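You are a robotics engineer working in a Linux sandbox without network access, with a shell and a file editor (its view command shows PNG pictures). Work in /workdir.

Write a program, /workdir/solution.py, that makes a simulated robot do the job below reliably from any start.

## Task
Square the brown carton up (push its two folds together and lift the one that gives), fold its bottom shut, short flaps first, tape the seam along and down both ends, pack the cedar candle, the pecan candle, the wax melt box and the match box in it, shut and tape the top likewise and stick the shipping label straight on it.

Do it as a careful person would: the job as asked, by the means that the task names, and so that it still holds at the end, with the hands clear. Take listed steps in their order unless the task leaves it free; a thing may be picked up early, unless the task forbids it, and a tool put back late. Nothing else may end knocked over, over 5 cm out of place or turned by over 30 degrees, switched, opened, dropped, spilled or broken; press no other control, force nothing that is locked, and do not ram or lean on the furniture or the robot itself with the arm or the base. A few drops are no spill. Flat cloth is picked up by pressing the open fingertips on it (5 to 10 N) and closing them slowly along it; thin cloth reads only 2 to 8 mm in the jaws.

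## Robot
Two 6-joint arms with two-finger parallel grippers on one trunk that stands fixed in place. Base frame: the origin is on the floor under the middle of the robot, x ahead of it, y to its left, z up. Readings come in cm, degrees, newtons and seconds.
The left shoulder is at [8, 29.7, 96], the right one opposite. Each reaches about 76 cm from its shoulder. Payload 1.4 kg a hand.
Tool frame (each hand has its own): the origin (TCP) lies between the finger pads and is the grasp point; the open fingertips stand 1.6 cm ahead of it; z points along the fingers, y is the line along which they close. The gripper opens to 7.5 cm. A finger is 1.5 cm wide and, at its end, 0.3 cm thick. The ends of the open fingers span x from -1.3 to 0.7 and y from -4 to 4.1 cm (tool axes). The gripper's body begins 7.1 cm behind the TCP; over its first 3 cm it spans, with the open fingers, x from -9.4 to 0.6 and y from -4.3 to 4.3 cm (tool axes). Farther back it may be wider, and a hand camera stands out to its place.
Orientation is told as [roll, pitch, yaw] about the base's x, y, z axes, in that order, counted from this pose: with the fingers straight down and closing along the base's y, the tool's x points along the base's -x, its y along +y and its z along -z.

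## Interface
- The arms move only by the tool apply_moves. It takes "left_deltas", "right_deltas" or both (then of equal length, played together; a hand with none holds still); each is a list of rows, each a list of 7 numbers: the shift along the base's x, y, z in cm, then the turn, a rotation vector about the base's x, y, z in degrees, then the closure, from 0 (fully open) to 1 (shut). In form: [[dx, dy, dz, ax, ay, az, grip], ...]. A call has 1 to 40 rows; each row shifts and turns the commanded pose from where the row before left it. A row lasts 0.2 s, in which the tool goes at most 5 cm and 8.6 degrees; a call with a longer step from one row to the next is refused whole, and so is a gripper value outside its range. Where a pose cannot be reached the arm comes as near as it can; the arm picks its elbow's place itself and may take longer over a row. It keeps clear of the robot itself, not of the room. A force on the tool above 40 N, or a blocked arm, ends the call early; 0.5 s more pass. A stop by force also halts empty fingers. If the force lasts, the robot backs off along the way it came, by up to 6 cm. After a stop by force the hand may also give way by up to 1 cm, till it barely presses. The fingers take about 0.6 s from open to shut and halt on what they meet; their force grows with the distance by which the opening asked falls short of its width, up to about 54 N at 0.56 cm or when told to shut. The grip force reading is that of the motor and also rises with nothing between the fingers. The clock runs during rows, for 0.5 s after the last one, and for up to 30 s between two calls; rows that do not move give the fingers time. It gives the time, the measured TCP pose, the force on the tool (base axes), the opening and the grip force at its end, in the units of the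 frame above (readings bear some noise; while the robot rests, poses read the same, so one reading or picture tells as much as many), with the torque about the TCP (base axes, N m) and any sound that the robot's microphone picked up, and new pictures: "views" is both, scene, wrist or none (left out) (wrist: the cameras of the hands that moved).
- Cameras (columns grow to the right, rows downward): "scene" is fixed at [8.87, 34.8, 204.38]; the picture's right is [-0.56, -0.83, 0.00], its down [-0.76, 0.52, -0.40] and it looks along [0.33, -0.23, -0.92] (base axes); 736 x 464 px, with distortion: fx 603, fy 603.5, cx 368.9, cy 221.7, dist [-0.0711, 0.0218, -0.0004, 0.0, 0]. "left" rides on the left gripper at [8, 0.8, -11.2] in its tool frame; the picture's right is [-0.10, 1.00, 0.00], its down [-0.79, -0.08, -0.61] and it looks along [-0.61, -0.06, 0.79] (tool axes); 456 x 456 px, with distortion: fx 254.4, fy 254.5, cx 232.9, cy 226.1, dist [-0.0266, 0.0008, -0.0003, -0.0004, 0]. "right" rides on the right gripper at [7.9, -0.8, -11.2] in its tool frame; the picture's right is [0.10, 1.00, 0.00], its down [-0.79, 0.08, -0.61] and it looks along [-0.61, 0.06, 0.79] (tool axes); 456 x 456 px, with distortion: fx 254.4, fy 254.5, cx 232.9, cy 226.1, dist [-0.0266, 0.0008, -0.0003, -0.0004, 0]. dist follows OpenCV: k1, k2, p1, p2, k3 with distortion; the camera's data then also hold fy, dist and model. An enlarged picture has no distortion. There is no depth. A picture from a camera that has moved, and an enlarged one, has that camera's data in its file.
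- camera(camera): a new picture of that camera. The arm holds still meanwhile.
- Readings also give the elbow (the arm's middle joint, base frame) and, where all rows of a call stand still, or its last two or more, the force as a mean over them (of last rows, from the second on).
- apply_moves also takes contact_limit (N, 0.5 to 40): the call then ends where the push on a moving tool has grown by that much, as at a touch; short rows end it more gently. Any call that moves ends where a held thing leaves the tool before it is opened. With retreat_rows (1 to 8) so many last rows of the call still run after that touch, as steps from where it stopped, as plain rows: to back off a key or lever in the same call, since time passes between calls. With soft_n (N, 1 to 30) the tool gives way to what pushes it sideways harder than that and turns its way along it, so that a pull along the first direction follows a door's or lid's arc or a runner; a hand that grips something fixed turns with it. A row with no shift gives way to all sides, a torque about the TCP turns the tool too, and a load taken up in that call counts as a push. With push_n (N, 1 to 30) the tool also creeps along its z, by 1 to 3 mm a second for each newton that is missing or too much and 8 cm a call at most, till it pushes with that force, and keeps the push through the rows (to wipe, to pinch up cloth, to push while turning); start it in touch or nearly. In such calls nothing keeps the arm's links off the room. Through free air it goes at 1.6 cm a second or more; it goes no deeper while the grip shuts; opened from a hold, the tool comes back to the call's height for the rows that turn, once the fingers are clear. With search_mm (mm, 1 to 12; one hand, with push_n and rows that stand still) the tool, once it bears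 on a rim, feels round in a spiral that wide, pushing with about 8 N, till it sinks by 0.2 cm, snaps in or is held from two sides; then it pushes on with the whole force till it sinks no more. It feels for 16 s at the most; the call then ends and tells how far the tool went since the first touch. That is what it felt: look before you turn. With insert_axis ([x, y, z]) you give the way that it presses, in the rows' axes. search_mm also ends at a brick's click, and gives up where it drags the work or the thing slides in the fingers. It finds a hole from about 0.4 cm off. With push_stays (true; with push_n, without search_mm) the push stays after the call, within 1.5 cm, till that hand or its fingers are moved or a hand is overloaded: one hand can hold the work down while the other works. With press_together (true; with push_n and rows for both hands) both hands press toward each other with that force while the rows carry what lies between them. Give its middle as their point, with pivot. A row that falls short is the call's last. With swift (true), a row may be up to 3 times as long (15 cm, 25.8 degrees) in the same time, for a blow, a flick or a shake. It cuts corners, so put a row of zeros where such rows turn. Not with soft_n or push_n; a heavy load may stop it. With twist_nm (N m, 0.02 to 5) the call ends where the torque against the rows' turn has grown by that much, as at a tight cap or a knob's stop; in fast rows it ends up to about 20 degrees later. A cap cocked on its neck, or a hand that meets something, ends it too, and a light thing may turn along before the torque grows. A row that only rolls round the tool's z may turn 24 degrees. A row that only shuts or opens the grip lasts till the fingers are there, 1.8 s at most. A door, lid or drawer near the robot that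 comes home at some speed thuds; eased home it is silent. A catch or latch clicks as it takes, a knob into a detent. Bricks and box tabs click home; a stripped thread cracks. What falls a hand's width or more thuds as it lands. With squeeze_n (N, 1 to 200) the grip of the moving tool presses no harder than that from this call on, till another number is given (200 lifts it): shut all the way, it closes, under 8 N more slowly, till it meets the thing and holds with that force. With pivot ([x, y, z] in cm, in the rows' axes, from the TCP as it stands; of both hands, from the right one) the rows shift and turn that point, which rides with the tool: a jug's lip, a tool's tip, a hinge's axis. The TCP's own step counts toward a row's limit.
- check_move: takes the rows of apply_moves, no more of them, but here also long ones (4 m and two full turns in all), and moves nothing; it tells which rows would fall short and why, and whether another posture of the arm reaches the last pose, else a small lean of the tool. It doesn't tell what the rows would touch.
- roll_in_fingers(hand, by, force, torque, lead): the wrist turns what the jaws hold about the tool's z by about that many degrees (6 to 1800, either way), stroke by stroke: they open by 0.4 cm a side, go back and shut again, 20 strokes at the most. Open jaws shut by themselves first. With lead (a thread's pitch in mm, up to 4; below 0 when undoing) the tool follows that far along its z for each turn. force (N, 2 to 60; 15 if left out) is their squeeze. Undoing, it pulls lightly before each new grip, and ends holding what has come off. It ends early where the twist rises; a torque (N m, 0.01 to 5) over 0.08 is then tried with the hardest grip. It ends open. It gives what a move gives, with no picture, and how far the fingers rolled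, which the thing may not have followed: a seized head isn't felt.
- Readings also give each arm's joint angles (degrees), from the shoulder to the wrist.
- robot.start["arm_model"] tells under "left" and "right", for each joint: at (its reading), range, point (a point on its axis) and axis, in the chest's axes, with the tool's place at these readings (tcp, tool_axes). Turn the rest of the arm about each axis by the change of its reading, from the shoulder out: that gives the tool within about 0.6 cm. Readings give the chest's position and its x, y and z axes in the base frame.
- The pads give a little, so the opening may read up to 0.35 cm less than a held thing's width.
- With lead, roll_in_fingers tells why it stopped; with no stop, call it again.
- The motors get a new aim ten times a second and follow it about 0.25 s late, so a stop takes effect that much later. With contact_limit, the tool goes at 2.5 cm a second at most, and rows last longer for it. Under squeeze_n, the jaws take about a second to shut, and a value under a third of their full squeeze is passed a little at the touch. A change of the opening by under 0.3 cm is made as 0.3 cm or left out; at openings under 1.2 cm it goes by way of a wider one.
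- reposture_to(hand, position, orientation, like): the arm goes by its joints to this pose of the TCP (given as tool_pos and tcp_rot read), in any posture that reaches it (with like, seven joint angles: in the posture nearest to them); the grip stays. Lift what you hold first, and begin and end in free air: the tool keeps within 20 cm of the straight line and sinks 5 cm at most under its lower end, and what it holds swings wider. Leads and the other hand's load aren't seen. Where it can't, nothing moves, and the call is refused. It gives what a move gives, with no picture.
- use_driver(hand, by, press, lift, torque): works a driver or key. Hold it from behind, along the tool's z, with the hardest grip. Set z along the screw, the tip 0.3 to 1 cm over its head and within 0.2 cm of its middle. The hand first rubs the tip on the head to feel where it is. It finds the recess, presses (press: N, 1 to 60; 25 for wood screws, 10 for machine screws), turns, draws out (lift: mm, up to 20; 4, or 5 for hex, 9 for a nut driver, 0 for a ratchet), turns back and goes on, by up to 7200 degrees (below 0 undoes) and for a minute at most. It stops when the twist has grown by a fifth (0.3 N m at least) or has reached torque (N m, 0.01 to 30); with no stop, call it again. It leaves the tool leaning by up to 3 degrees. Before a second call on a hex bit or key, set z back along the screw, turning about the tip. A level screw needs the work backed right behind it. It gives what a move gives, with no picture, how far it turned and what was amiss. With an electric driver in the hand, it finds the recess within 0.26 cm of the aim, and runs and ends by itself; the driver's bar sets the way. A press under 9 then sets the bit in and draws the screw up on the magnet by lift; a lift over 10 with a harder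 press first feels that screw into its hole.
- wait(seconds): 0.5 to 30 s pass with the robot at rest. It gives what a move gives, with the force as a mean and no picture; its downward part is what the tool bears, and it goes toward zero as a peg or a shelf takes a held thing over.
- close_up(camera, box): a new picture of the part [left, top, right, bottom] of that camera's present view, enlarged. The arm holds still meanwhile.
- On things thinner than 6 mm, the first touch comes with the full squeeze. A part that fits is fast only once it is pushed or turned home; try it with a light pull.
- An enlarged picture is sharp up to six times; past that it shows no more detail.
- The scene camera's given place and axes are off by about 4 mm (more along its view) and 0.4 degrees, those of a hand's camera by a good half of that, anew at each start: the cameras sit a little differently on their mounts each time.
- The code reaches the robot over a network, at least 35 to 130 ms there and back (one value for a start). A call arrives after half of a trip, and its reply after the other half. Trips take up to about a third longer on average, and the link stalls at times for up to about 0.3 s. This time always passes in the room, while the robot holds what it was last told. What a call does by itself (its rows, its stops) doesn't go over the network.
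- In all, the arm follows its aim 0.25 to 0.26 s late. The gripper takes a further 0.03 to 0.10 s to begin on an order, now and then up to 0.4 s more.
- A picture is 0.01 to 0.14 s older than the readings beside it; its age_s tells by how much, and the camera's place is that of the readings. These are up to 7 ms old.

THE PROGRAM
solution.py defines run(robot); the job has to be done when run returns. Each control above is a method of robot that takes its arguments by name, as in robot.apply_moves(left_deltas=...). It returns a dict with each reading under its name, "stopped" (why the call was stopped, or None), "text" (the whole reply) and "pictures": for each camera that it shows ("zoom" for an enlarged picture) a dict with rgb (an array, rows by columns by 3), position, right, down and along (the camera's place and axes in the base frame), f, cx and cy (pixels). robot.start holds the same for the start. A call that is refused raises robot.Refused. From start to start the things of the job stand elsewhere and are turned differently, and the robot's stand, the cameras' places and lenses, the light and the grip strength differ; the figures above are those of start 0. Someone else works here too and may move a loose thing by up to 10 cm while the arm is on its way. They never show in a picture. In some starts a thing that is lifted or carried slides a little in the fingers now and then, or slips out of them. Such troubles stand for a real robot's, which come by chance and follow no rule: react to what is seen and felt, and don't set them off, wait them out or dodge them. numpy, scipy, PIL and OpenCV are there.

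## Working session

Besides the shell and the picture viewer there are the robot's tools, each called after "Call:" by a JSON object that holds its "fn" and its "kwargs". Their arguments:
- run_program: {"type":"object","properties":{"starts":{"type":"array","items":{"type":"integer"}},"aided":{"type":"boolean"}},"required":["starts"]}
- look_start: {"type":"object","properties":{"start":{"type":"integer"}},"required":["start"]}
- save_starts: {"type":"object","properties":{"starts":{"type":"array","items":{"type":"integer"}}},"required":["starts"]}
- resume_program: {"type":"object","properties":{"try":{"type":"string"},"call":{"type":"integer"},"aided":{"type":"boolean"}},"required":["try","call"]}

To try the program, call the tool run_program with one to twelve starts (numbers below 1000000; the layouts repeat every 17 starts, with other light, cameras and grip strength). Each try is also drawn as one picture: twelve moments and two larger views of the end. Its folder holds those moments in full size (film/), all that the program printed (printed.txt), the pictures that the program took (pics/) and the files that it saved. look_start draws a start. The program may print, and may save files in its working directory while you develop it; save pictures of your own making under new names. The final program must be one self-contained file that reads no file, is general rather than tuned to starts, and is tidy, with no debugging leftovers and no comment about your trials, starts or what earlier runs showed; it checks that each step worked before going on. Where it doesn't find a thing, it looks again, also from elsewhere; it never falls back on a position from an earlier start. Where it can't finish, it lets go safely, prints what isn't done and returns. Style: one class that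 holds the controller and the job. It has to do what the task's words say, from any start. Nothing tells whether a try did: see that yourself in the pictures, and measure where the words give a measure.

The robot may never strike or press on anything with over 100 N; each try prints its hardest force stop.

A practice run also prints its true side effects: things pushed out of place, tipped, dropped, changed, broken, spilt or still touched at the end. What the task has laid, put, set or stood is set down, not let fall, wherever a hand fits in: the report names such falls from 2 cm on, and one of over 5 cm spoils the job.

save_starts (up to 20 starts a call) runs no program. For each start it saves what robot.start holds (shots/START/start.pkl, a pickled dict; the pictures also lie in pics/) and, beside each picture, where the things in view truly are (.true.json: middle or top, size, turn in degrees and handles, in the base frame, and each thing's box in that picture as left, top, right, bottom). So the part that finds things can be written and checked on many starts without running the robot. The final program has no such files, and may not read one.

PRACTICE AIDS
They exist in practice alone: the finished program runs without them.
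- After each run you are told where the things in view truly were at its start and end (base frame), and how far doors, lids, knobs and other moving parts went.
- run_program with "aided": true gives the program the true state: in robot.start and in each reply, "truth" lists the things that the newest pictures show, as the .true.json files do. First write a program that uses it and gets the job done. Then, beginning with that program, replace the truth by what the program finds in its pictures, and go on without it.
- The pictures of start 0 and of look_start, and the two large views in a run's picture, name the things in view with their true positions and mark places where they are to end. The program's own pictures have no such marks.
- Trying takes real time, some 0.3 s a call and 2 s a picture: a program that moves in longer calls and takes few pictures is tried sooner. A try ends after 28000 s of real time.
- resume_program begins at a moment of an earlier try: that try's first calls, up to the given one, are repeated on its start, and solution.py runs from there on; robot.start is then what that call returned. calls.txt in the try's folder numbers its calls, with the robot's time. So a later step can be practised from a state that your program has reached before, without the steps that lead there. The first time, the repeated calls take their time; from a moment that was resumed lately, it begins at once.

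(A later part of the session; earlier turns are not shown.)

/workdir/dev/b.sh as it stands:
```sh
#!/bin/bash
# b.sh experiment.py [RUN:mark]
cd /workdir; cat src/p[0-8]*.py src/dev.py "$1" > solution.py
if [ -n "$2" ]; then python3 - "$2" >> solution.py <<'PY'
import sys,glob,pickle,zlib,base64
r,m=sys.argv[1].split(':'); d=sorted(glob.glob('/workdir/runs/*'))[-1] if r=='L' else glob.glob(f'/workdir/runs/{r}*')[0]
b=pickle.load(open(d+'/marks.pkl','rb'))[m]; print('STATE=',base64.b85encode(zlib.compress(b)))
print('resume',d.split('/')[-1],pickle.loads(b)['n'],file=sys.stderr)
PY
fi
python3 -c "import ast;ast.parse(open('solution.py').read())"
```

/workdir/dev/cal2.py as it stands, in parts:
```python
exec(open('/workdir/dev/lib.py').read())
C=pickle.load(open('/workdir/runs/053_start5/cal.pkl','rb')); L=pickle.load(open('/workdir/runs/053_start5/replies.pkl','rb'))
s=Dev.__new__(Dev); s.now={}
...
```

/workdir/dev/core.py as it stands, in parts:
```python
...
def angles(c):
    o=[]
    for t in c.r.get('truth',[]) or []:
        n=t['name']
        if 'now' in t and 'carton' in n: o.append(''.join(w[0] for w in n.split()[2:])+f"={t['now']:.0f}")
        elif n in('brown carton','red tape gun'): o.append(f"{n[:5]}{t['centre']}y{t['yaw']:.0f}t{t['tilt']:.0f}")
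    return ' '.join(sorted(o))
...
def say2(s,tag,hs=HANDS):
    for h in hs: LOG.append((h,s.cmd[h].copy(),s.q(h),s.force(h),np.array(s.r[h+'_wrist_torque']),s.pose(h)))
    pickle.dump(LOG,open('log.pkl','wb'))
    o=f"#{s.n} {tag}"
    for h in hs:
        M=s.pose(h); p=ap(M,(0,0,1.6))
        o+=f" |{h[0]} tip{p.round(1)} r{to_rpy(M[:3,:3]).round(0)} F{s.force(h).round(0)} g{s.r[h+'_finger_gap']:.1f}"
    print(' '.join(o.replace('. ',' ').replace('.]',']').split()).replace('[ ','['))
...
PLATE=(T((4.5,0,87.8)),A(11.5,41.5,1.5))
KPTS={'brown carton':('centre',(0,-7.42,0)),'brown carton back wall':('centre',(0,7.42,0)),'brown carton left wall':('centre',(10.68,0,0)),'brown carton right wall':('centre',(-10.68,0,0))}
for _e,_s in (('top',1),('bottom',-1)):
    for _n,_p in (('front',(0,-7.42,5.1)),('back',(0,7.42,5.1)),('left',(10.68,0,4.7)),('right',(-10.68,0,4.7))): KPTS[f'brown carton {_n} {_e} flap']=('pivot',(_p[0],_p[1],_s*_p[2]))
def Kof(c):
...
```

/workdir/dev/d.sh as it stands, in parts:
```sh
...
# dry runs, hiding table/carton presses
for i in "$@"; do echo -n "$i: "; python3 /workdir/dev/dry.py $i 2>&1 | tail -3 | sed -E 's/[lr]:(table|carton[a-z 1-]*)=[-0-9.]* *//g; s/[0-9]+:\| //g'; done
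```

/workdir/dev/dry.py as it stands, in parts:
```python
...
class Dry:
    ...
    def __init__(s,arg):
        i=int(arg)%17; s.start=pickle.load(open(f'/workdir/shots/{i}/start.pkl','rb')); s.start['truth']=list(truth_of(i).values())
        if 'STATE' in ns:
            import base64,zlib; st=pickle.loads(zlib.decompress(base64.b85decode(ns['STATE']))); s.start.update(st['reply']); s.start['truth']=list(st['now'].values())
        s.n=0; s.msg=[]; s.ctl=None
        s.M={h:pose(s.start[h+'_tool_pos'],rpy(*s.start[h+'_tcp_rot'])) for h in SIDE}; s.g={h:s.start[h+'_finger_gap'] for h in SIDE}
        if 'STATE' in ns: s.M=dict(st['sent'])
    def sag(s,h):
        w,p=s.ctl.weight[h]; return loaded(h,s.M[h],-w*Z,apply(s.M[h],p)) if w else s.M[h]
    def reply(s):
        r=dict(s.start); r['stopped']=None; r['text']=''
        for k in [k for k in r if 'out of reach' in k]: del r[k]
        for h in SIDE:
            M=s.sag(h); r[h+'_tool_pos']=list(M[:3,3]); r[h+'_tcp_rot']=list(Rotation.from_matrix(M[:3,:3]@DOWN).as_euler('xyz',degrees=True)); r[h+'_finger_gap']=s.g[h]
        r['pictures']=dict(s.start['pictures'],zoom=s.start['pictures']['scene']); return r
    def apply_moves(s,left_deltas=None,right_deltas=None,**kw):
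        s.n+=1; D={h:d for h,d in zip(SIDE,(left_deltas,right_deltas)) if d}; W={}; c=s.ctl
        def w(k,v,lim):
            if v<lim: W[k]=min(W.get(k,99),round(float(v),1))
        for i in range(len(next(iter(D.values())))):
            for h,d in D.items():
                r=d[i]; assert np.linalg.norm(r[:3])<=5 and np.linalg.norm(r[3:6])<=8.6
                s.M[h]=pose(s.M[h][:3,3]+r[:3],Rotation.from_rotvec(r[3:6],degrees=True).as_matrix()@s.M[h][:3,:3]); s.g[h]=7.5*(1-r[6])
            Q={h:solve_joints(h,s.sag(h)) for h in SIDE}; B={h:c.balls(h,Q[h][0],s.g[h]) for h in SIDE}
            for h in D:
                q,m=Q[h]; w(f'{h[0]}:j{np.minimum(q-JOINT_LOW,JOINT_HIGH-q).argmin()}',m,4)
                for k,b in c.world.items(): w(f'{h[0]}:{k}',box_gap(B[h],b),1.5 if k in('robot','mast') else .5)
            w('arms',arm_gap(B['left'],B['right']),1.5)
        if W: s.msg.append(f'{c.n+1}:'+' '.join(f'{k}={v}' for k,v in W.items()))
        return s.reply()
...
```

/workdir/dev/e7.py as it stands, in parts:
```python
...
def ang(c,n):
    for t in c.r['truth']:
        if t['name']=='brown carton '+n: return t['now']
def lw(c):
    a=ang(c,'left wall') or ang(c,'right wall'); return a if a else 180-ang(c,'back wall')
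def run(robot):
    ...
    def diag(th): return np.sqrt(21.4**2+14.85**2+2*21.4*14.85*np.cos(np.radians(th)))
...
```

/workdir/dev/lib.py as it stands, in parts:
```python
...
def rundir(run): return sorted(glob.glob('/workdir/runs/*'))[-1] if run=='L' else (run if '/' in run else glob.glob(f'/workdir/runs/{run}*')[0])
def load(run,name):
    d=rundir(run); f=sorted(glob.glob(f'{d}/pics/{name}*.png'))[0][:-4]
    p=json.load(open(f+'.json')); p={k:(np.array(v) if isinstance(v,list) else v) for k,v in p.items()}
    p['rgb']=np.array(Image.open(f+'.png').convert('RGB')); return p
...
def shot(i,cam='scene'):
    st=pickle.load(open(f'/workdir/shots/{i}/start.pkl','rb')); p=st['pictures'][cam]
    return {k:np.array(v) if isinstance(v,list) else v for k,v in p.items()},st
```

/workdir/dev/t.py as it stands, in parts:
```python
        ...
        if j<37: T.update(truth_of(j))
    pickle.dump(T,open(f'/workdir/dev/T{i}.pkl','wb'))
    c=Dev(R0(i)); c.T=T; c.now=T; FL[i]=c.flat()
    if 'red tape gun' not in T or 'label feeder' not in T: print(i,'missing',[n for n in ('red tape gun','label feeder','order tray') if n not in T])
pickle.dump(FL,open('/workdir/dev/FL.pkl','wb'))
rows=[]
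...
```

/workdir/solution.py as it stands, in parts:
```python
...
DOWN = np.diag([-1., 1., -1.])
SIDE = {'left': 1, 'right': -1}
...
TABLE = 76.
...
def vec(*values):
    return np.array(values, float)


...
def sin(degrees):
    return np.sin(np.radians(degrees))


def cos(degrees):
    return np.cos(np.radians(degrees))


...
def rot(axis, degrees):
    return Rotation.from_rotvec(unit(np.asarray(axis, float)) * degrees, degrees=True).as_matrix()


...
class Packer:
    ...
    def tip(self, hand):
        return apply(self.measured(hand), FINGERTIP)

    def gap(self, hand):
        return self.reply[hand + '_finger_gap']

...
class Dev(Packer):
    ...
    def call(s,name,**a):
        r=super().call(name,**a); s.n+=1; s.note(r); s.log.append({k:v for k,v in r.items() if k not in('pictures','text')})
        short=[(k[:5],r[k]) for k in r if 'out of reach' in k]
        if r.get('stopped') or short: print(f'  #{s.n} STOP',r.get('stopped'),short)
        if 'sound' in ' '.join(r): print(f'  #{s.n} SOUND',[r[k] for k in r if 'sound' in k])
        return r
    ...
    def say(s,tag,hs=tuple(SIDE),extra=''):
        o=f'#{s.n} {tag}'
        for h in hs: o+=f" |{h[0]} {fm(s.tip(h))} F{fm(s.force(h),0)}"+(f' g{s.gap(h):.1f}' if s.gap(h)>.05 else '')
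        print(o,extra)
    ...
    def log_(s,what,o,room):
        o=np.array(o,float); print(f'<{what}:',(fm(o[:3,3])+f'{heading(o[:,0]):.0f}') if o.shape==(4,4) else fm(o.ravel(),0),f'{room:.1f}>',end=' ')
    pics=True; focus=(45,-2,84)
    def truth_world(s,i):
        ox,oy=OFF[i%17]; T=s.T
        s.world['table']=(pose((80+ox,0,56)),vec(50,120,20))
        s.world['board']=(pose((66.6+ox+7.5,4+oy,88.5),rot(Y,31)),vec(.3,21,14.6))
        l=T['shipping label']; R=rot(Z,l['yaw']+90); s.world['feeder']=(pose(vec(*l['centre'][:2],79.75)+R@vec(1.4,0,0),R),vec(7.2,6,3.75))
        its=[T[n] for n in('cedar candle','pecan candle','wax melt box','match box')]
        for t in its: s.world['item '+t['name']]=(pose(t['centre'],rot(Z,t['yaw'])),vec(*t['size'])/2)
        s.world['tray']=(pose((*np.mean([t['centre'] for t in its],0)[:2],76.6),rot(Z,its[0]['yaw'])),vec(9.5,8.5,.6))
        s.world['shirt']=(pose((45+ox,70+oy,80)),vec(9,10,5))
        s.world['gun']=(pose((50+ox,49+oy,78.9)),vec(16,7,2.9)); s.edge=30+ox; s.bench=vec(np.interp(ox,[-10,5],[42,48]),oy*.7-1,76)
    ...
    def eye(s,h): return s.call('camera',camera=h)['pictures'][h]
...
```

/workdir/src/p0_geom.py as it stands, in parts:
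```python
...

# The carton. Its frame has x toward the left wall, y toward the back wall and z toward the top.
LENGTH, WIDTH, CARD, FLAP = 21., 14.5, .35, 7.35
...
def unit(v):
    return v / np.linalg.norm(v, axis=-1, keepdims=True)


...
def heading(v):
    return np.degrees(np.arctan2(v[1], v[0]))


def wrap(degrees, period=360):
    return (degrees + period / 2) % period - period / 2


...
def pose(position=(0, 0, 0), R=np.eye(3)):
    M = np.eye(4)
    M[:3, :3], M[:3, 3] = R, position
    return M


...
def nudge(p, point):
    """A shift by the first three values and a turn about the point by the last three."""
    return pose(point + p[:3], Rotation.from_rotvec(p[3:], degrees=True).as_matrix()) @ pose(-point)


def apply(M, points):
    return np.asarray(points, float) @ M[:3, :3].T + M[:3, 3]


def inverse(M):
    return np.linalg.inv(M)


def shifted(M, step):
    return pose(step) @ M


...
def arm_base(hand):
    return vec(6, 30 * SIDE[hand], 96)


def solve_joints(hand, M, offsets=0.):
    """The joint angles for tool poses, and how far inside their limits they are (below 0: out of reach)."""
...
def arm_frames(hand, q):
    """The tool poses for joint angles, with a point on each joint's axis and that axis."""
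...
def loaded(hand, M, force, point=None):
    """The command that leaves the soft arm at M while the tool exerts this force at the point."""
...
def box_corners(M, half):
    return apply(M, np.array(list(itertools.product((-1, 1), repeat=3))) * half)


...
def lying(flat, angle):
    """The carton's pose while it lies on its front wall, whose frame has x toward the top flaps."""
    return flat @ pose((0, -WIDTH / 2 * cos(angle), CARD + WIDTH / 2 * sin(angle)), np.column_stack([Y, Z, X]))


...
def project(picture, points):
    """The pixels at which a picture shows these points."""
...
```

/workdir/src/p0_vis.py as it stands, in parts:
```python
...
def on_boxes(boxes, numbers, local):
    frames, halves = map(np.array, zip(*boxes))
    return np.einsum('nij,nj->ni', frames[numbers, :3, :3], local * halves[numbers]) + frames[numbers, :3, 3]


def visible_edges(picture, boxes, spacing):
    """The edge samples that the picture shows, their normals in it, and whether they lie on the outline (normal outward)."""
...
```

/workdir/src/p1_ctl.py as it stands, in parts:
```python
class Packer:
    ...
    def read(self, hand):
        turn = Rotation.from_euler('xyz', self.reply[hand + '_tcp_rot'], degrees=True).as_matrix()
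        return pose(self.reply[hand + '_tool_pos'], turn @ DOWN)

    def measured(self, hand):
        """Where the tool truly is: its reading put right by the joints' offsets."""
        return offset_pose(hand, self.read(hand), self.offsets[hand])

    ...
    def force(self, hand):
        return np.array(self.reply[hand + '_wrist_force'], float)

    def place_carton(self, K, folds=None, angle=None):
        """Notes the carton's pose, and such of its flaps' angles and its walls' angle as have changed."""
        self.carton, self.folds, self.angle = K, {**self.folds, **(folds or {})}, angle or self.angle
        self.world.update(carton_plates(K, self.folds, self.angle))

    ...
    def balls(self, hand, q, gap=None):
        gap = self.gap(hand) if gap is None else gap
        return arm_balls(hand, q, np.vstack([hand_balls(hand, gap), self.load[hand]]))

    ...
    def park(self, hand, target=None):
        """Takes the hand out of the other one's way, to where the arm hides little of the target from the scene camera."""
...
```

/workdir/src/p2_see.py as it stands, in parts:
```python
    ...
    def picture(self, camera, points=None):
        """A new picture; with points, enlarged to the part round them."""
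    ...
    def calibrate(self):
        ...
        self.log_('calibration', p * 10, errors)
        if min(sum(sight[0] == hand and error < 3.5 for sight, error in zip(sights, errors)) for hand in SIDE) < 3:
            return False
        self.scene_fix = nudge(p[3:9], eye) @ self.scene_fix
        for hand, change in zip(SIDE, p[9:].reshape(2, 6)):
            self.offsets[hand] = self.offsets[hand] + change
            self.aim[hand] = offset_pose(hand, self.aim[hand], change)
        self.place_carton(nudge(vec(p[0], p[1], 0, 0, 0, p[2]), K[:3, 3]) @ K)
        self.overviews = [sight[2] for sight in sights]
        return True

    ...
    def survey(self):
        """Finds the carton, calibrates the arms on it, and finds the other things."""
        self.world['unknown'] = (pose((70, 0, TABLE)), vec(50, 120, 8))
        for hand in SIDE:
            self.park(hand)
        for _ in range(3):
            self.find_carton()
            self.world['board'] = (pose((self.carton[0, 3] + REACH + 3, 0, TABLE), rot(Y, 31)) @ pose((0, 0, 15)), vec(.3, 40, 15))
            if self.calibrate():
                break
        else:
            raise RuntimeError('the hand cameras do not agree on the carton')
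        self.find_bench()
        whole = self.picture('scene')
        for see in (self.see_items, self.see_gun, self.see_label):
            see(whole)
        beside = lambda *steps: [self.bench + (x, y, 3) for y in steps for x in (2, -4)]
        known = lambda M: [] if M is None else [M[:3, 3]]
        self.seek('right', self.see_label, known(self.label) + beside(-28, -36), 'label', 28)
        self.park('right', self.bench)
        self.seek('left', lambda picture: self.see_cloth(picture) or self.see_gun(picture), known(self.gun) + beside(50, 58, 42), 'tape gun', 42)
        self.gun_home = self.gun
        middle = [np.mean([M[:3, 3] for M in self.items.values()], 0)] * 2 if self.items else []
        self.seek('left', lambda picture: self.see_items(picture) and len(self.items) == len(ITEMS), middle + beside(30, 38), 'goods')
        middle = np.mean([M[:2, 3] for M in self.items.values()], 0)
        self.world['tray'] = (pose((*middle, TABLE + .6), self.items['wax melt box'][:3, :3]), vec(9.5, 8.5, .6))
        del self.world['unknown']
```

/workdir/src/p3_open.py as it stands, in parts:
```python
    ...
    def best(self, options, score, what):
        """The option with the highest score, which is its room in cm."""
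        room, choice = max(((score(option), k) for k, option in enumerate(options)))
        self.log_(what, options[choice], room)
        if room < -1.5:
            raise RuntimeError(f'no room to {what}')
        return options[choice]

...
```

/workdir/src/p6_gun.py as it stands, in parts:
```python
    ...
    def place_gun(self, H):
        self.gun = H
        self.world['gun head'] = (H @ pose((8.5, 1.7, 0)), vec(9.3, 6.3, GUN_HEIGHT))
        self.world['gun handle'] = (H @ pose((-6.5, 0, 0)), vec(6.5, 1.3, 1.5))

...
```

```bash
cd /workdir; cp src/dev.py dev/dev_old.py; cat > src/dev.py <<'E'

# ================= development only =================
import pickle,time
np.set_printoptions(precision=2, suppress=True, linewidth=200)
KPTS={'brown carton':('centre',(0,-7.42,0)),'brown carton back wall':('centre',(0,7.42,0)),'brown carton left wall':('centre',(10.68,0,0)),'brown carton right wall':('centre',(-10.68,0,0))}
for _e,_s in (('top',1),('bottom',-1)):
    for _n,_p in (('front',(0,-7.42,5.1)),('back',(0,7.42,5.1)),('left',(10.68,0,4.7)),('right',(-10.68,0,4.7))): KPTS[f'brown carton {_n} {_e} flap']=('pivot',(_p[0],_p[1],_s*_p[2]))
OFF={0:(0,0),1:(-10,-5),2:(5,-5),3:(5,5),4:(0,5),5:(5,-5),6:(-5,0),7:(-5,0),8:(-10,-5),9:(-10,0),10:(0,-5),11:(-5,-5),12:(-5,5),13:(-5,5),14:(-10,-5),15:(0,-5),16:(0,10)}
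def rpy(r,p,y): return Rotation.from_euler('xyz',[r,p,y],degrees=True).as_matrix()@DOWN
def fm(v,n=1): return '['+' '.join(f'{round(float(x),n)+0.:.{n}f}' if n else str(int(round(x))) for x in np.ravel(v))+']'
def blank(p): return {**p,'rgb':np.zeros_like(p['rgb'])}
class Dev(Packer):
    pics=False; verbose=True
    def __init__(s,robot):
        s.T={}; s.now={}; s.n=0; s.dry=type(robot).__name__=='Dry'; s.log=[]; s.marks={}; s.robot=robot
        if 'STATE' in globals():
            import base64,zlib; s.__dict__.update(pickle.loads(zlib.decompress(base64.b85decode(STATE))))
        else: s.note(robot.start); super().__init__(robot)
        if s.dry: robot.ctl=s
    def mark(s,name):
        st={k:v for k,v in s.__dict__.items() if k not in('robot','log','marks','dry','overviews','pics','verbose')}
        st['reply']={k:v for k,v in s.reply.items() if k not in('pictures','text')}
        st['scene']=blank(s.scene); st['lenses']={h:blank(p) for h,p in s.lenses.items()}
        s.marks[name]=pickle.dumps(st); print(f'\n@{name}={s.n} t{s.reply["t"]:.0f}',end=' ')
    def note(s,r):
        if r.get('truth'): s.now={t['name']:t for t in r['truth']}; s.T.update(s.now)
    def call(s,name,**a):
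        r=super().call(name,**a); s.n+=1; s.note(r); s.log.append({'n':s.n,'call':name,**{k:v for k,v in r.items() if k not in('pictures','text')}})
        short=[(k[:5],r[k]) for k in r if 'out of reach' in k]
        if r.get('stopped') or short: print(f'  #{s.n} STOP',r.get('stopped'),short)
        if 'sound' in ' '.join(r): print(f'  #{s.n} SOUND',[r[k] for k in r if 'sound' in k])
        return r
    def placed(s,camera,picture):
        p=super().placed(camera,picture)
        if s.log and not s.dry and picture['rgb'].any() and picture is not s.scene and picture['rgb'] is not s.lenses.get(camera,s.scene)['rgb']:
            s.log[-1]['pic']={**p,'rgb':cv2.imencode('.jpg',p['rgb'],[1,96,cv2.IMWRITE_JPEG_SAMPLING_FACTOR,cv2.IMWRITE_JPEG_SAMPLING_FACTOR_444])[1]}
            s.log[-1]['st']=dict(cam=camera,K=s.carton,folds=dict(s.folds),angle=s.angle,M={h:s.measured(h) for h in SIDE},grip=getattr(s,'grip',None))
        return p
    def ang(s,n): return s.now.get('brown carton '+n,{}).get('now')
    def lw(s): return s.ang('left wall') or s.ang('right wall') or (180-s.ang('back wall') if s.ang('back wall') else 90)
    def K(s):
        th=s.lw(); a=[];b=[]
        for t in s.now.values():
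            if t['name'] in KPTS: k,p=KPTS[t['name']]; a.append((p[0]-p[1]*cos(th),p[1]*sin(th),p[2])); b.append(t[k])
        a=np.array(a,float);b=np.array(b,float)
        if len(a)<3: return None
        R=Rotation.align_vectors(b-b.mean(0),a-a.mean(0))[0].as_matrix()
        return pose(b.mean(0)-R@a.mean(0),R)
    def state(s):
        o=sorted(''.join(w[0] for w in n.split()[2:4])+f"{t['now']:.0f}" for n,t in s.now.items() if 'flap' in n and abs(t['now'])>2.5)
        K=s.K()
        if K is not None: o.append(f"w{s.lw():.0f} K{fm(K[:3,3])} x{heading(K[:3,0]):.0f}"+(f" tilt{fm(K[2,:3],2)}" if np.abs(K[2,:3]).max()<.9995 else ''))
        return ' '.join(o)
    def seen_(s,q,n):
        K=s.K(); e=''
        if K is not None: e=f'err{fm(s.carton[:3,3]-K[:3,3])}{wrap(heading(s.carton[:,0])-heading(K[:,0])):.0f},{s.angle-s.lw():.0f}'
        if s.verbose: print(f'#{s.n} saw q{q:.2f}/{n}',' '.join(f'{w[0]}{"tb"[e_<0]}{a:.0f}' for (w,e_),a in s.folds.items() if 3<a!=90),e,'|',s.state())
    def say(s,tag,hs=tuple(SIDE),extra=''):
        o=f'#{s.n} {tag}'
        for h in hs: o+=f" |{h[0]} {fm(s.tip(h))} F{fm(s.force(h),0)}"+(f' g{s.gap(h):.1f}' if s.gap(h)>.05 else '')
        print(o,extra)
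    def snap(s,tag,p=None,half=20,hs=tuple(SIDE)):
        p=s.carton[:3,3] if p is None else p
        pic=s.picture('scene',box_corners(pose(p),vec(half,half,half/2))*1.); s.say(tag,hs,s.state()); return pic
    def note_(s,tag,*extra,hs=tuple(SIDE),p=None,half=15):
        if s.pics and not s.dry: s.snap(f'{tag}'+''.join(' '+fm(e) for e in extra),p,half,hs)
    def log_(s,what,o,room):
        o=np.array(o,float)
        if s.verbose: print(f'<{what}:',(fm(o[:3,3])+f'{heading(o[:,0]):.0f}') if o.shape==(4,4) else fm(o,0),fm(room)[1:-1]+'>',end=' ')
    def gunH(s):
        g=s.T['red tape gun']; R=rot(Z,g['yaw']); return pose(vec(*g['centre'])+R@vec(-2.4,-1.7,0),R)
    def report_survey(s):
        T=s.T; o=[f"edge {s.edge} board {fm(s.world['board'][0][:2,3]-(7.5,0))} {s.world['board'][1][1]:.0f} bench {fm(s.bench[:2],0)}"]
        if 'red tape gun' in T: H=s.gunH(); o.append(f"gun{fm(s.gun[:2,3]-H[:2,3])}{heading(s.gun[:,0])-heading(H[:,0]):.0f}")
        for n,M in [*s.items.items(),('shipping label',s.label)]:
            if n in T: o.append(n[:3]+fm(M[:2,3]-T[n]['centre'][:2])+('' if 'candle' in n else f"{wrap(heading(M[:,0])-T[n]['yaw'],90):.0f}"))
        print(*o,'cloth' in s.world and fm(s.world['cloth'][0][:2,3]-s.world['cloth'][1][:2],0))
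def gun_true(c,H0):
    g=c.now.get('red tape gun')
    if c.dry or not g: return H0
    def H(p): return pose(H0[:3,3]+p[:3],Rotation.from_rotvec(p[3:],degrees=True).as_matrix()@H0[:3,:3])
    def res(p):
        M=H(p)
        return np.r_[(apply(M,(2.4,1.7,0))-g['centre'])/.04,(apply(M,(-6.95,0,0))-g['handles'][0])/.04,wrap(heading(M[:,0])-g['yaw'])*np.hypot(*M[:2,0])/.3,(np.degrees(np.arccos(M[2,2]))-g['tilt'])/.3,p[3:]/15]
    return H(least_squares(res,np.zeros(6)).x)
def run(robot):
    c=(DryDev if type(robot).__name__=='Dry' else Dev)(robot)
    try: experiment(c)
    finally:
        if not c.dry: pickle.dump(c.log,open('replies.pkl','wb')); pickle.dump(c.marks,open('marks.pkl','wb'))
class DryDev(Dev):
    def look_at_carton(s,*a,**k): return .6
    def see_items(s,p,names=tuple(ITEMS)): return list(names)
    def see_gun(s,p): return True
    def see_label(s,p): return True
    def survey(s):
        i=s.robot.layout; ox,oy=OFF[i]; T=pickle.load(open(f'/workdir/dev/T{i}.pkl','rb')); s.T.update(T)
        s.world['table']=(pose((80+ox,0,56)),vec(50,120,20)); s.edge=30+ox
        s.world['board']=(pose((66.6+ox+7.5,4+oy,88.5),rot(Y,31)),vec(.3,21,14.6))
        l=T['shipping label']; s.label=pose(l['centre'],rot(Z,l['yaw']+90)); s.world['feeder']=(s.label@pose((1.4,0,-3.75)),vec(7.2,6,3.75))
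        for n in ITEMS: s.items[n]=pose(T[n]['centre'],rot(Z,T[n]['yaw'])); s.world['item '+n]=(s.items[n],ITEMS[n][2]/2)
        s.world['tray']=(pose((*np.mean([M[:2,3] for M in s.items.values()],0),76.6),s.items['wax melt box'][:3,:3]),vec(9.5,8.5,.6))
        s.world['cloth']=(pose((45+ox,72+oy,79.5)),vec(9,13,3.5))
        s.place_gun(s.gunH() if 'red tape gun' in T else pose((46+ox,48.5+oy,78.9),rot(Z,-3))); s.gun_home=s.gun
        s.place_carton(lying(pickle.load(open('/workdir/dev/FL.pkl','rb'))[i],FLAT)); s.bench=vec(s.edge+.42*36.6,s.carton[1,3],TABLE)
        for h in SIDE: s.park(h)
E
python3 - <<'E'
p='/workdir/dev/dry.py'; s=open(p).read()
s=s.replace("i=int(arg)%17; s.start","i=s.layout=int(arg)%17; s.start").replace("return loaded(h,s.M[h],-w*Z,apply(s.M[h],p)) if w else s.M[h]","return loaded(h,s.M[h],-w*Z,apply(s.M[h],p)) if w else s.M[h]")
s=s.replace("Q={h:solve_joints(h,s.sag(h)) for h in SIDE}; B={h:c.balls(h,Q[h][0],s.g[h]) for h in SIDE}","Q={h:solve_joints(h,s.sag(h)) for h in SIDE}; B={h:c.balls(h,Q[h][0]+c.offsets[h],s.g[h]) for h in SIDE}")
open(p,'w').write(s)
E
cat > dev/f1.py <<'E'
def experiment(c):
    c.survey(); c.report_survey(); c.look_at_carton(bent=.2); c.mark('survey')
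E
cat >> dev/lib.py <<'E'
def logged(run):
    out={}
    for r in pickle.load(open(rundir(run)+'/replies.pkl','rb')):
        if 'pic' in r: r['pic']['rgb']=cv2.imdecode(r['pic']['rgb'],1)
        out[r['n']]=r
    return out
E
dev/b.sh dev/f1.py; python3 dev/dry.py 5 -v
```

```text
edge 35 board [71.6 -1.0] 21 bench [50 -4] gun[0.0 0.0]0 ced[0.0 0.0] pec[0.0 0.0] wax[0.0 0.0]0 mat[0.0 0.0]0 shi[0.0 0.0]0 [41 54]

@survey=2 t0 clear (2 calls)
```

Call:
{"fn": "run_program", "kwargs": {"starts": [5], "aided": true}}

```text
start 5: the program ran to its end; ended at 71 s after 37 calls; force stops 0; side effects: none; picture: runs/054_start5/film.png
truly, at the start (base frame, cm): brown carton middle [46.2, 3.0, 76.2], turned -92.0 degrees; cedar candle middle [62.0, 29.4, 78.3], turned -91.0 degrees; brown carton inside top [41.7, 3.2, 83.6], turned -92.0 degrees; pecan candle middle [54.0, 20.6, 78.3], turned -91.0 degrees; wax melt box middle [62.0, 20.4, 77.8], turned -91.0 degrees; match box middle [54.0, 29.7, 77.5], turned -91.0 degrees; shipping label middle [49.3, -35.9, 83.5], turned -118.0 degrees; brown carton back bottom flap middle [36.8, -11.1, 77.1], turned to 0.0 degrees (shut 90.0, open 0.0); brown carton back wall middle [45.6, -11.5, 77.1], turned to 178.0 degrees (shut 90.0, open 0.0); brown carton front bottom flap middle [37.5, 3.4, 76.2], turned to 0.0 degrees (shut 90.0, open 0.0); brown carton left bottom flap middle [38.0, 6.6, 76.8], turned to 0.0 degrees (shut 90.0, open 0.0); brown carton left wall middle [46.3, 6.3, 76.8], turned to 2.0 degrees (shut 90.0, open 0.0); brown carton back top flap middle [54.3, -11.8, 77.1], turned to 0.0 degrees (shut 90.0, open 0.0); brown carton front top flap middle [55.0, 2.6, 76.2], turned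 to 0.0 degrees (shut 90.0, open 0.0); brown carton left top flap middle [54.7, 5.9, 76.8], turned to 0.0 degrees (shut 90.0, open 0.0); teal t-shirt middle [49.1, 63.9, 79.1], its own corners (two of the hem, then the upper outer ends) [[45.9, 62.8, 76.9], [48.5, 62.2, 76.1], [54.9, 55.3, 76.1], [46.4, 73.9, 76.2]], the middle of its top edge [53.4, 65.6, 76.2], 21% lying open
truly, at the end (base frame, cm): brown carton middle [46.2, 3.0, 76.2], turned -92.0 degrees; cedar candle middle [62.0, 29.4, 78.3], turned -91.0 degrees; brown carton inside top [41.7, 3.2, 83.6], turned -92.0 degrees; pecan candle middle [54.0, 20.6, 78.3], turned -91.0 degrees; wax melt box middle [62.0, 20.4, 77.8], turned -91.0 degrees; match box middle [54.0, 29.7, 77.5], turned -91.0 degrees; shipping label middle [49.3, -35.9, 83.5], turned -118.0 degrees; order tray middle [57.9, 25.0, 76.6], turned -91.0 degrees; brown carton left top flap middle [54.7, 5.9, 76.8], turned to 0.0 degrees (shut 90.0, open 0.0); brown carton left wall middle [46.3, 6.3, 76.8], turned to 2.0 degrees (shut 90.0, open 0.0); brown carton front top flap middle [55.0, 2.6, 76.2], turned to 0.0 degrees (shut 90.0, open 0.0); brown carton left bottom flap middle [38.0, 6.6, 76.8], turned to 0.0 degrees (shut 90.0, open 0.0); red tape gun middle [53.2, 45.5, 78.9], turned -4.0 degrees; brown carton front bottom flap middle [37.5, 3.4, 76.2], turned to 0.0 degrees (shut 90.0, open 0.0); leaflet middle [79.0, 1.9, 89.3], turned -90.0 degrees; label feeder middle [51.6, -37.1, 79.7], turned -118.0 degrees
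truly, parts that move: brown carton back bottom flap turns from 90 (shut) to 0 (open) degrees: 0 at the start, 0 to 0 on the way, 0 at the end; brown carton back wall turns from 90 (shut) to 0 (open) degrees: 178 at the start, 178 to 178 on the way, 178 at the end; brown carton front bottom flap turns from 90 (shut) to 0 (open) degrees: 0 at the start, 0 to 0 on the way, 0 at the end; brown carton left bottom flap turns from 90 (shut) to 0 (open) degrees: 0 at the start, 0 to 0 on the way, 0 at the end; brown carton left wall turns from 90 (shut) to 0 (open) degrees: 2 at the start, 2 to 2 on the way, 2 at the end; brown carton back top flap turns from 90 (shut) to 0 (open) degrees: 0 at the start, 0 to 0 on the way, 0 at the end; brown carton front top flap turns from 90 (shut) to 0 (open) degrees: 0 at the start, 0 to 0 on the way, 0 at the end; brown carton left top flap turns from 90 (shut) to 0 (open) degrees: 0 at the start, 0 to 0 on the way, 0 at the end
#4 saw q0.86/1  err[0.2 0.8 0.0]0,1 | w2 K[45.9 -4.3 76.7] x88
<calibration: [5 7 15 1 1 -1 1 0 9 21 1 5 -4 -6 22 22 -1 -4 -33 -6 -13] 0.8 0.9 1.1 1.3 0.8 0.5 1.0 0.9 1.0 0.7 1.8> edge 34.5 board [69.5 6.7] 25 bench [49 -3] gun[-0.6 1.5]2 ced[-0.3 1.8] pec[0.0 1.6] wax[0.1 1.8]2 mat[-0.2 1.5]1 shi[2.0 1.6]2 [47 56]
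#37 saw q0.80/1  err[0.7 1.5 1.0]1,1 | w2 K[45.9 -4.4 75.7] x88 tilt[0.10 0.99 0.00]

@survey=37 t71
```

```bash
cd /workdir; cat > dev/cal4.py <<'E'
exec(open('/workdir/dev/lib.py').read())
base,out=pickle.load(open('/workdir/dev/cal2.pkl','rb')); K0=pose((45.9,-4.3,76.7)); obs=[]
def lin(h,M,pic,pts,nr):
    # params: carton 3, offsets 6, mount 6, sag 6
    q=solve_joints(h,M)[0]
    def f(p):
        T=arm_frames(h,q+p[3:9])[0]@nudge(p[9:15],CAMERA)
        return (project(pic,apply(M@inverse(T)@nudge(vec(p[0],p[1],0,0,0,p[2]),K0[:3,3]),pts))*nr).sum(1)
    return np.array([(f(e*.01)-f(0*e))/.01 for e in np.eye(15)]).T
def gtau(hand,q):
    M,P,A=arm_frames(hand,q); coms=[(P[1]+P[2])/2,(P[2]+P[3])/2,(P[3]+P[4])/2,apply(M,(-3,0,-10))]; ms=[1.2,1,.4,.9]; first=[1,2,3,5]
    return np.array([sum(m*-9.81*np.cross(A[j],c-P[j])[2]/100 for m,c,f in zip(ms,coms,first) if f>=j) for j in range(6)])
for h,M,q,pic,p,ql,n,lk,balls,aim in out:
    pic['balls']=balls; E=nudge(p,M[:3,3]); bx=[(inverse(E)@A,hf) for A,hf in base]; nn,l,nr,o=visible_edges(pic,bx,.7); pts=on_boxes(base,nn,l)
    d=((project(pic,on_boxes(bx,nn,l))-project(pic,pts))*nr).sum(1); obs.append((h,lin(h,M,pic,pts,nr),d,M,gtau(h,solve_joints(h,M)[0]),solve_joints(h,aim)[0]-solve_joints(h,M)[0]))
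def solve(idx,px,play,prior,c0=np.zeros(3),extra=None):
    N=len(prior); A=np.diag(1/prior**2); b=np.zeros(N); b[:3]=c0/prior[:3]**2
    for i in idx:
        h,J,d,M,g,e=obs[i]; F=full(i,N,extra); w=1/(px**2*len(d)/8); Jq=J[:,3:9]*play
        W=lambda v: w*v-w*Jq@np.linalg.solve(np.eye(6)+w*Jq.T@Jq,w*Jq.T@v)
        A+=F.T@W(F); b+=F.T@W(d)
    return np.linalg.solve(A,b),np.sqrt(np.diag(np.linalg.inv(A)))
def full(i,N,extra=None):
    h,J,d,M,g,e=obs[i]; F=np.zeros((len(d),N)); F[:,:3]=J[:,:3]; k=3+12*(h=='right'); F[:,k:k+12]=J[:,3:]
    if extra: F[:,27:]=extra(J[:,3:9],g,e)
    return F
arm=[1,1.2,1.2,2.5,2,2,.2,.2,.25,.25,.25,.25]
if __name__=='__main__':
  for nm,ex,ep in (('none',None,[]),('sag',lambda J,g,e:J*g,[1]*6),('sag+play',lambda J,g,e:np.c_[J*g,J*np.tanh(g/.15)],[1]*12),('sag+err',lambda J,g,e:np.c_[J*g,J*e],[1]*12),('sag+sgn',lambda J,g,e:np.c_[J*g,J*np.tanh(e/.2)],[1]*12)):
    pr=np.r_[.01,.01,.01,arm,arm,ep]; x,sd=solve(range(44),.5,.25,pr,extra=ex)
    print(nm,'rms',fm([np.mean([np.sqrt(np.mean((full(i,len(x),ex)@x-obs[i][2])**2)) for i in r]) for r in (range(22),range(22,44))],2),'L',fm(x[3:9]),fm(x[9:15]),'R',fm(x[15:21]),fm(x[21:27]),fm(x[27:],2),fm(sd[27:],2))
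  rng=np.random.default_rng(0)
  for px,play,mount in ((.4,0,0),(.5,.25,1),(.5,.4,1),(1,.25,1),(1,.4,1),(1,.4,0),(2,.4,1)):
    a=np.array(arm)*np.r_[np.ones(6),[mount+1e-3]*6]; pr=np.r_[.6,.6,.4,a,a]; R=[];C=[]
    for t in range(30):
        idx=[*rng.choice(22,5,False),*(22+rng.choice(22,5,False))]; x,sd=solve(idx,px,play,pr,rng.normal(size=3)*(.6,.6,.4))
        R.append(np.mean([np.sqrt(np.mean((full(i,27)@x-obs[i][2])**2)) for i in range(44) if i not in idx])); C.append(x[:3])
    print(px,play,mount,'held-out px',f'{np.mean(R):.2f}','carton',fm(np.mean(C,0),2),fm(np.std(C,0),2))
E
python3 dev/cal4.py
```

```text
none rms [1.47 2.60] L [0.3 0.1 0.5 -0.8 -0.7 2.3] [-0.1 0.2 0.2 0.2 0.0 0.0] R [1.3 -1.6 3.3 -5.0 -1.2 -0.2] [0.3 -0.2 -1.0 -0.3 -0.1 0.0] [] []
sag rms [1.89 2.17] L [0.3 -0.5 -0.1 -0.7 -0.7 2.3] [-0.1 0.2 0.2 0.2 0.2 0.0] R [1.3 -2.3 2.7 -4.9 -1.2 -0.2] [0.3 -0.2 -0.9 -0.3 0.0 0.1] [0.00 0.07 0.13 -0.32 0.56 1.09] [1.00 0.03 0.12 0.24 0.21 0.79]
sag+play rms [1.77 2.14] L [0.3 0.2 -0.7 -0.7 -0.7 2.3] [-0.1 0.2 0.2 0.2 0.2 0.0] R [1.3 -1.5 2.0 -4.8 -1.2 -0.1] [0.3 -0.2 -0.9 -0.3 0.1 0.1] [0.00 0.08 0.08 0.08 -0.27 0.04 0.00 -0.86 0.91 -0.15 0.37 0.39] [1.00 0.03 0.14 0.43 0.51 0.99 1.00 0.67 0.73 0.17 0.22 0.26]
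sag+err rms [1.70 2.26] L [0.3 -0.5 -0.1 -0.7 -0.6 2.3] [-0.1 0.2 0.2 0.2 0.2 0.0] R [1.3 -2.3 2.7 -4.9 -1.2 -0.1] [0.3 -0.2 -0.9 -0.3 0.0 0.1] [0.00 0.08 0.13 -0.34 0.69 0.90 -0.31 -0.07 -0.07 -0.06 0.17 -0.09] [1.00 0.03 0.12 0.25 0.24 0.82 0.14 0.08 0.11 0.14 0.10 0.11]
sag+sgn rms [1.66 2.33] L [0.3 -0.5 -0.2 -0.7 -0.6 2.3] [-0.1 0.2 0.2 0.2 0.2 0.0] R [1.3 -2.3 2.7 -4.9 -1.2 -0.1] [0.3 -0.2 -0.9 -0.3 0.0 0.1] [0.00 0.08 0.15 -0.35 0.66 0.94 -0.13 -0.04 -0.01 0.00 0.10 -0.02] [1.00 0.03 0.12 0.25 0.24 0.82 0.06 0.06 0.07 0.08 0.06 0.07]
0.4 0 0 held-out px 1.87 carton [0.69 1.14 1.44] [0.15 0.26 0.36]
0.5 0.25 1 held-out px 2.18 carton [0.93 0.45 0.85] [0.14 0.21 0.24]
0.5 0.4 1 held-out px 2.36 carton [0.88 0.29 0.69] [0.14 0.19 0.25]
1 0.25 1 held-out px 2.09 carton [0.78 0.40 0.69] [0.19 0.17 0.24]
1 0.4 1 held-out px 2.41 carton [0.81 0.19 0.56] [0.19 0.19 0.30]
1 0.4 0 held-out px 2.44 carton [0.74 0.32 0.70] [0.24 0.18 0.25]
2 0.4 1 held-out px 2.29 carton [0.58 0.14 0.23] [0.21 0.18 0.29]
```

```bash
cd /workdir; cat > dev/cal5.py <<'E'
exec(open('/workdir/dev/lib.py').read())
base,out=pickle.load(open('/workdir/dev/cal2.pkl','rb')); obs=[]
names=['off']*6+['mount']*6+['base']*3+['tilt']*2+['f','cx','cy','k1']+['link']*3
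def lin(h,M,pic,pts,nr):
    q=solve_joints(h,M)[0]; _,P,A=arm_frames(h,q)
    def f(p):
        T=nudge(np.r_[p[12:17],0],arm_base(h))@shifted(arm_frames(h,q+p[:6])[0],p[21]*unit(P[2]-P[1])+p[22]*unit(P[3]-P[2])+p[23]*unit(P[4]-P[3]))@nudge(p[6:12],CAMERA)
        pp={**pic,'f':pic['f']*(1+p[17]/100),'fy':pic['fy']*(1+p[17]/100),'cx':pic['cx']+p[18],'cy':pic['cy']+p[19],'dist':pic['dist']+p[20]*.01*np.eye(5)[0]}
        return (project(pp,apply(M@inverse(T),pts))*nr).sum(1)
    return np.array([(f(e*.01)-f(0*e))/.01 for e in np.eye(24)]).T
for h,M,q,pic,p,ql,n,lk,balls,aim in out:
    pic['balls']=balls; E=nudge(p,M[:3,3]); bx=[(inverse(E)@A,hf) for A,hf in base]; nn,l,nr,o=visible_edges(pic,bx,.7); pts=on_boxes(base,nn,l)
    d=((project(pic,on_boxes(bx,nn,l))-project(pic,pts))*nr).sum(1); obs.append((h,lin(h,M,pic,pts,nr),d))
for hand in SIDE:
  for use in ({},{'base':.5},{'tilt':.5},{'f':1.5},{'cx':3,'cy':3},{'link':.5},{'base':.5,'tilt':.5},{'base':.5,'tilt':.5,'f':1.5,'link':.5}):
    pr=np.array([use.get(n,1e-4) for n in names]); pr[:12]=[1.5,1.5,1.5,2.5,2,2,.2,.2,.25,.25,.25,.25]; best=[]
    for play in (.1,.2,.3,.5):
        A=np.diag(1/pr**2); b=np.zeros(24); c=0; ld=0
        for h,J,d in obs:
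            if h!=hand: continue
            w=1/(.6**2*len(d)/8); Jq=J[:,:6]*play; I=np.eye(6)+w*Jq.T@Jq
            W=lambda v: w*v-w*Jq@np.linalg.solve(I,w*Jq.T@v)
            A+=J.T@W(J); b+=J.T@W(d); c+=d@W(d); ld+=np.linalg.slogdet(I)[1]
        x=np.linalg.solve(A,b); best.append((c-b@x+ld+np.linalg.slogdet(A*pr*pr[:,None])[1],play,x))
    e,play,x=min(best,key=lambda t:t[0])
    print(hand[0],list(use),f'-2logE {e:.0f} play {play}',fm(x[:6]),fm(x[6:12]),fm(x[12:][pr[12:]>.01]))
E
python3 dev/cal5.py; python3 - <<'E'
import pickle
s=pickle.load(open('/workdir/shots/5/start.pkl','rb'))
print({k:(v if k!='rgb' else 0) for k,v in s['pictures']['right'].items()}); print([k for k in s]); print(s['text'][:1500])
E
```

```text
l [] -2logE 399 play 0.2 [0.3 0.1 0.4 -0.7 -0.8 2.4] [-0.1 0.2 0.2 0.2 0.0 0.0] []
l ['base'] -2logE 401 play 0.2 [0.5 -0.5 0.6 -0.5 -0.7 2.5] [0.0 0.2 0.1 0.1 0.0 0.0] [0.1 -0.2 -0.4]
l ['tilt'] -2logE 394 play 0.2 [0.3 0.8 0.5 -0.9 -0.9 2.3] [-0.1 0.2 0.1 0.2 -0.1 0.0] [-0.1 -0.6]
l ['f'] -2logE 402 play 0.2 [0.3 0.1 0.4 -0.7 -0.8 2.4] [-0.1 0.2 0.2 0.2 0.0 0.0] [0.0]
l ['cx', 'cy'] -2logE 399 play 0.2 [0.4 0.1 0.4 -0.7 -0.8 2.4] [0.0 0.1 0.2 0.3 0.1 0.0] [-1.2 -1.1]
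l ['link'] -2logE 401 play 0.2 [0.3 -0.4 0.7 -0.6 -0.7 2.4] [0.0 0.2 0.1 0.1 0.0 0.0] [-0.2 0.2 0.1]
l ['base', 'tilt'] -2logE 392 play 0.2 [0.4 0.5 0.4 -0.5 -0.8 2.3] [-0.1 0.2 0.1 0.1 -0.1 0.0] [0.0 -0.1 -0.5 -0.3 -0.8]
l ['base', 'tilt', 'f', 'link'] -2logE 397 play 0.2 [0.4 0.4 0.4 -0.5 -0.8 2.3] [0.0 0.2 0.0 0.1 -0.1 0.0] [0.0 -0.1 -0.4 -0.3 -0.9 0.0 -0.2 0.0 0.0]
r [] -2logE 545 play 0.3 [1.3 -1.7 3.4 -5.0 -1.2 -0.1] [0.3 -0.1 -0.9 -0.3 -0.1 0.0] []
r ['base'] -2logE 384 play 0.2 [0.2 0.1 -0.5 -3.2 -1.0 -1.2] [0.1 -0.1 -0.2 0.0 0.0 0.0] [-1.7 0.2 0.1]
r ['tilt'] -2logE 504 play 0.3 [1.2 -2.1 3.5 -5.2 -0.3 0.0] [0.3 -0.2 -1.0 -0.4 -0.1 0.1] [-1.3 -0.3]
r ['f'] -2logE 535 play 0.3 [1.3 -1.6 3.4 -5.0 -1.2 -0.1] [0.1 -0.1 -0.7 -0.3 0.0 0.0] [-1.2]
r ['cx', 'cy'] -2logE 545 play 0.3 [1.3 -1.7 3.4 -5.0 -1.2 -0.2] [0.3 -0.1 -0.9 -0.3 0.1 0.0] [0.5 -1.7]
r ['link'] -2logE 496 play 0.3 [1.4 -0.4 0.7 -3.8 -1.3 -0.1] [0.1 -0.2 -0.9 -0.4 -0.1 0.1] [0.1 -1.1 0.7]
r ['base', 'tilt'] -2logE 331 play 0.1 [0.4 -0.1 -0.1 -3.5 -0.5 -0.9] [0.1 -0.2 -0.3 -0.2 0.0 0.1] [-1.5 0.1 0.1 -0.9 -0.5]
r ['base', 'tilt', 'f', 'link'] -2logE 326 play 0.1 [0.3 0.0 -0.5 -3.5 -0.5 -1.0] [0.0 -0.2 -0.2 -0.2 0.0 0.1] [-1.4 0.3 0.0 -1.0 -0.3 -0.6 -0.2 -0.3 -0.1]
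{'position': array([ 23.25, -11.83, 109.08]), 'right': array([-0.1017,  0.9948, -0.0012]), 'down': array([0.7983, 0.0824, 0.5967]), 'along': array([ 0.5937,  0.0597, -0.8025]), 'f': 254.4, 'cx': 232.9, 'cy': 226.1, 'fy': 254.5, 'dist': array([-0.0266,  0.0008, -0.0003, -0.0004,  0.    ]), 'model': 'radial', 'age_s': 0.093, 'rgb': 0}
['stopped', 'text', 't', 'left_tool_pos', 'left_tcp_rot', 'left_wrist_force', 'left_wrist_torque', 'left_finger_gap', 'left_finger_force', 'left_joint angles', 'left_elbow', 'right_tool_pos', 'right_tcp_rot', 'right_wrist_force', 'right_wrist_torque', 'right_finger_gap', 'right_finger_force', 'right_joint angles', 'right_elbow', 'chest position', 'chest axes', 'pictures', 'arm_model']
t: 0.0
left_tool_pos: [23.19, 49.11, 101.83]
left_tcp_rot: [0.9, 0.2, 0.2]
left_wrist_force: [-0.2, -0.6, -1.4]
left_wrist_torque: [0.04, 0.0, -0.01]
left_finger_gap: 7.5
left_finger_force: 0.1
left_joint angles: [-41.1, 3.6, 0.0, 92.2, 83.8, 90.8, -40.9]
left_elbow: [8.8, 32.41, 122.28]
right_tool_pos: [31.01, -11.22, 97.62]
right_tcp_rot: [-0.2, 1.1, 0.3]
right_wrist_force: [-0.3, -0.2, -0.2]
right_wrist_torque: [0.0, -0.04, 0.0]
right_finger_gap: 7.5
right_finger_force: 0.1
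right_joint angles: [32.4, 17.9, 0.0, 84.8, 78.3, 89.5, 32.1]
right_elbow: [14.5, -24.6, 121.09]
chest position: [0.02, 0.02, 96.0]
chest axes: [[1.0, 0.0, 0.0], [0.0, 1.0, 0.0], [0.0, 0.0, 1.0]]
```

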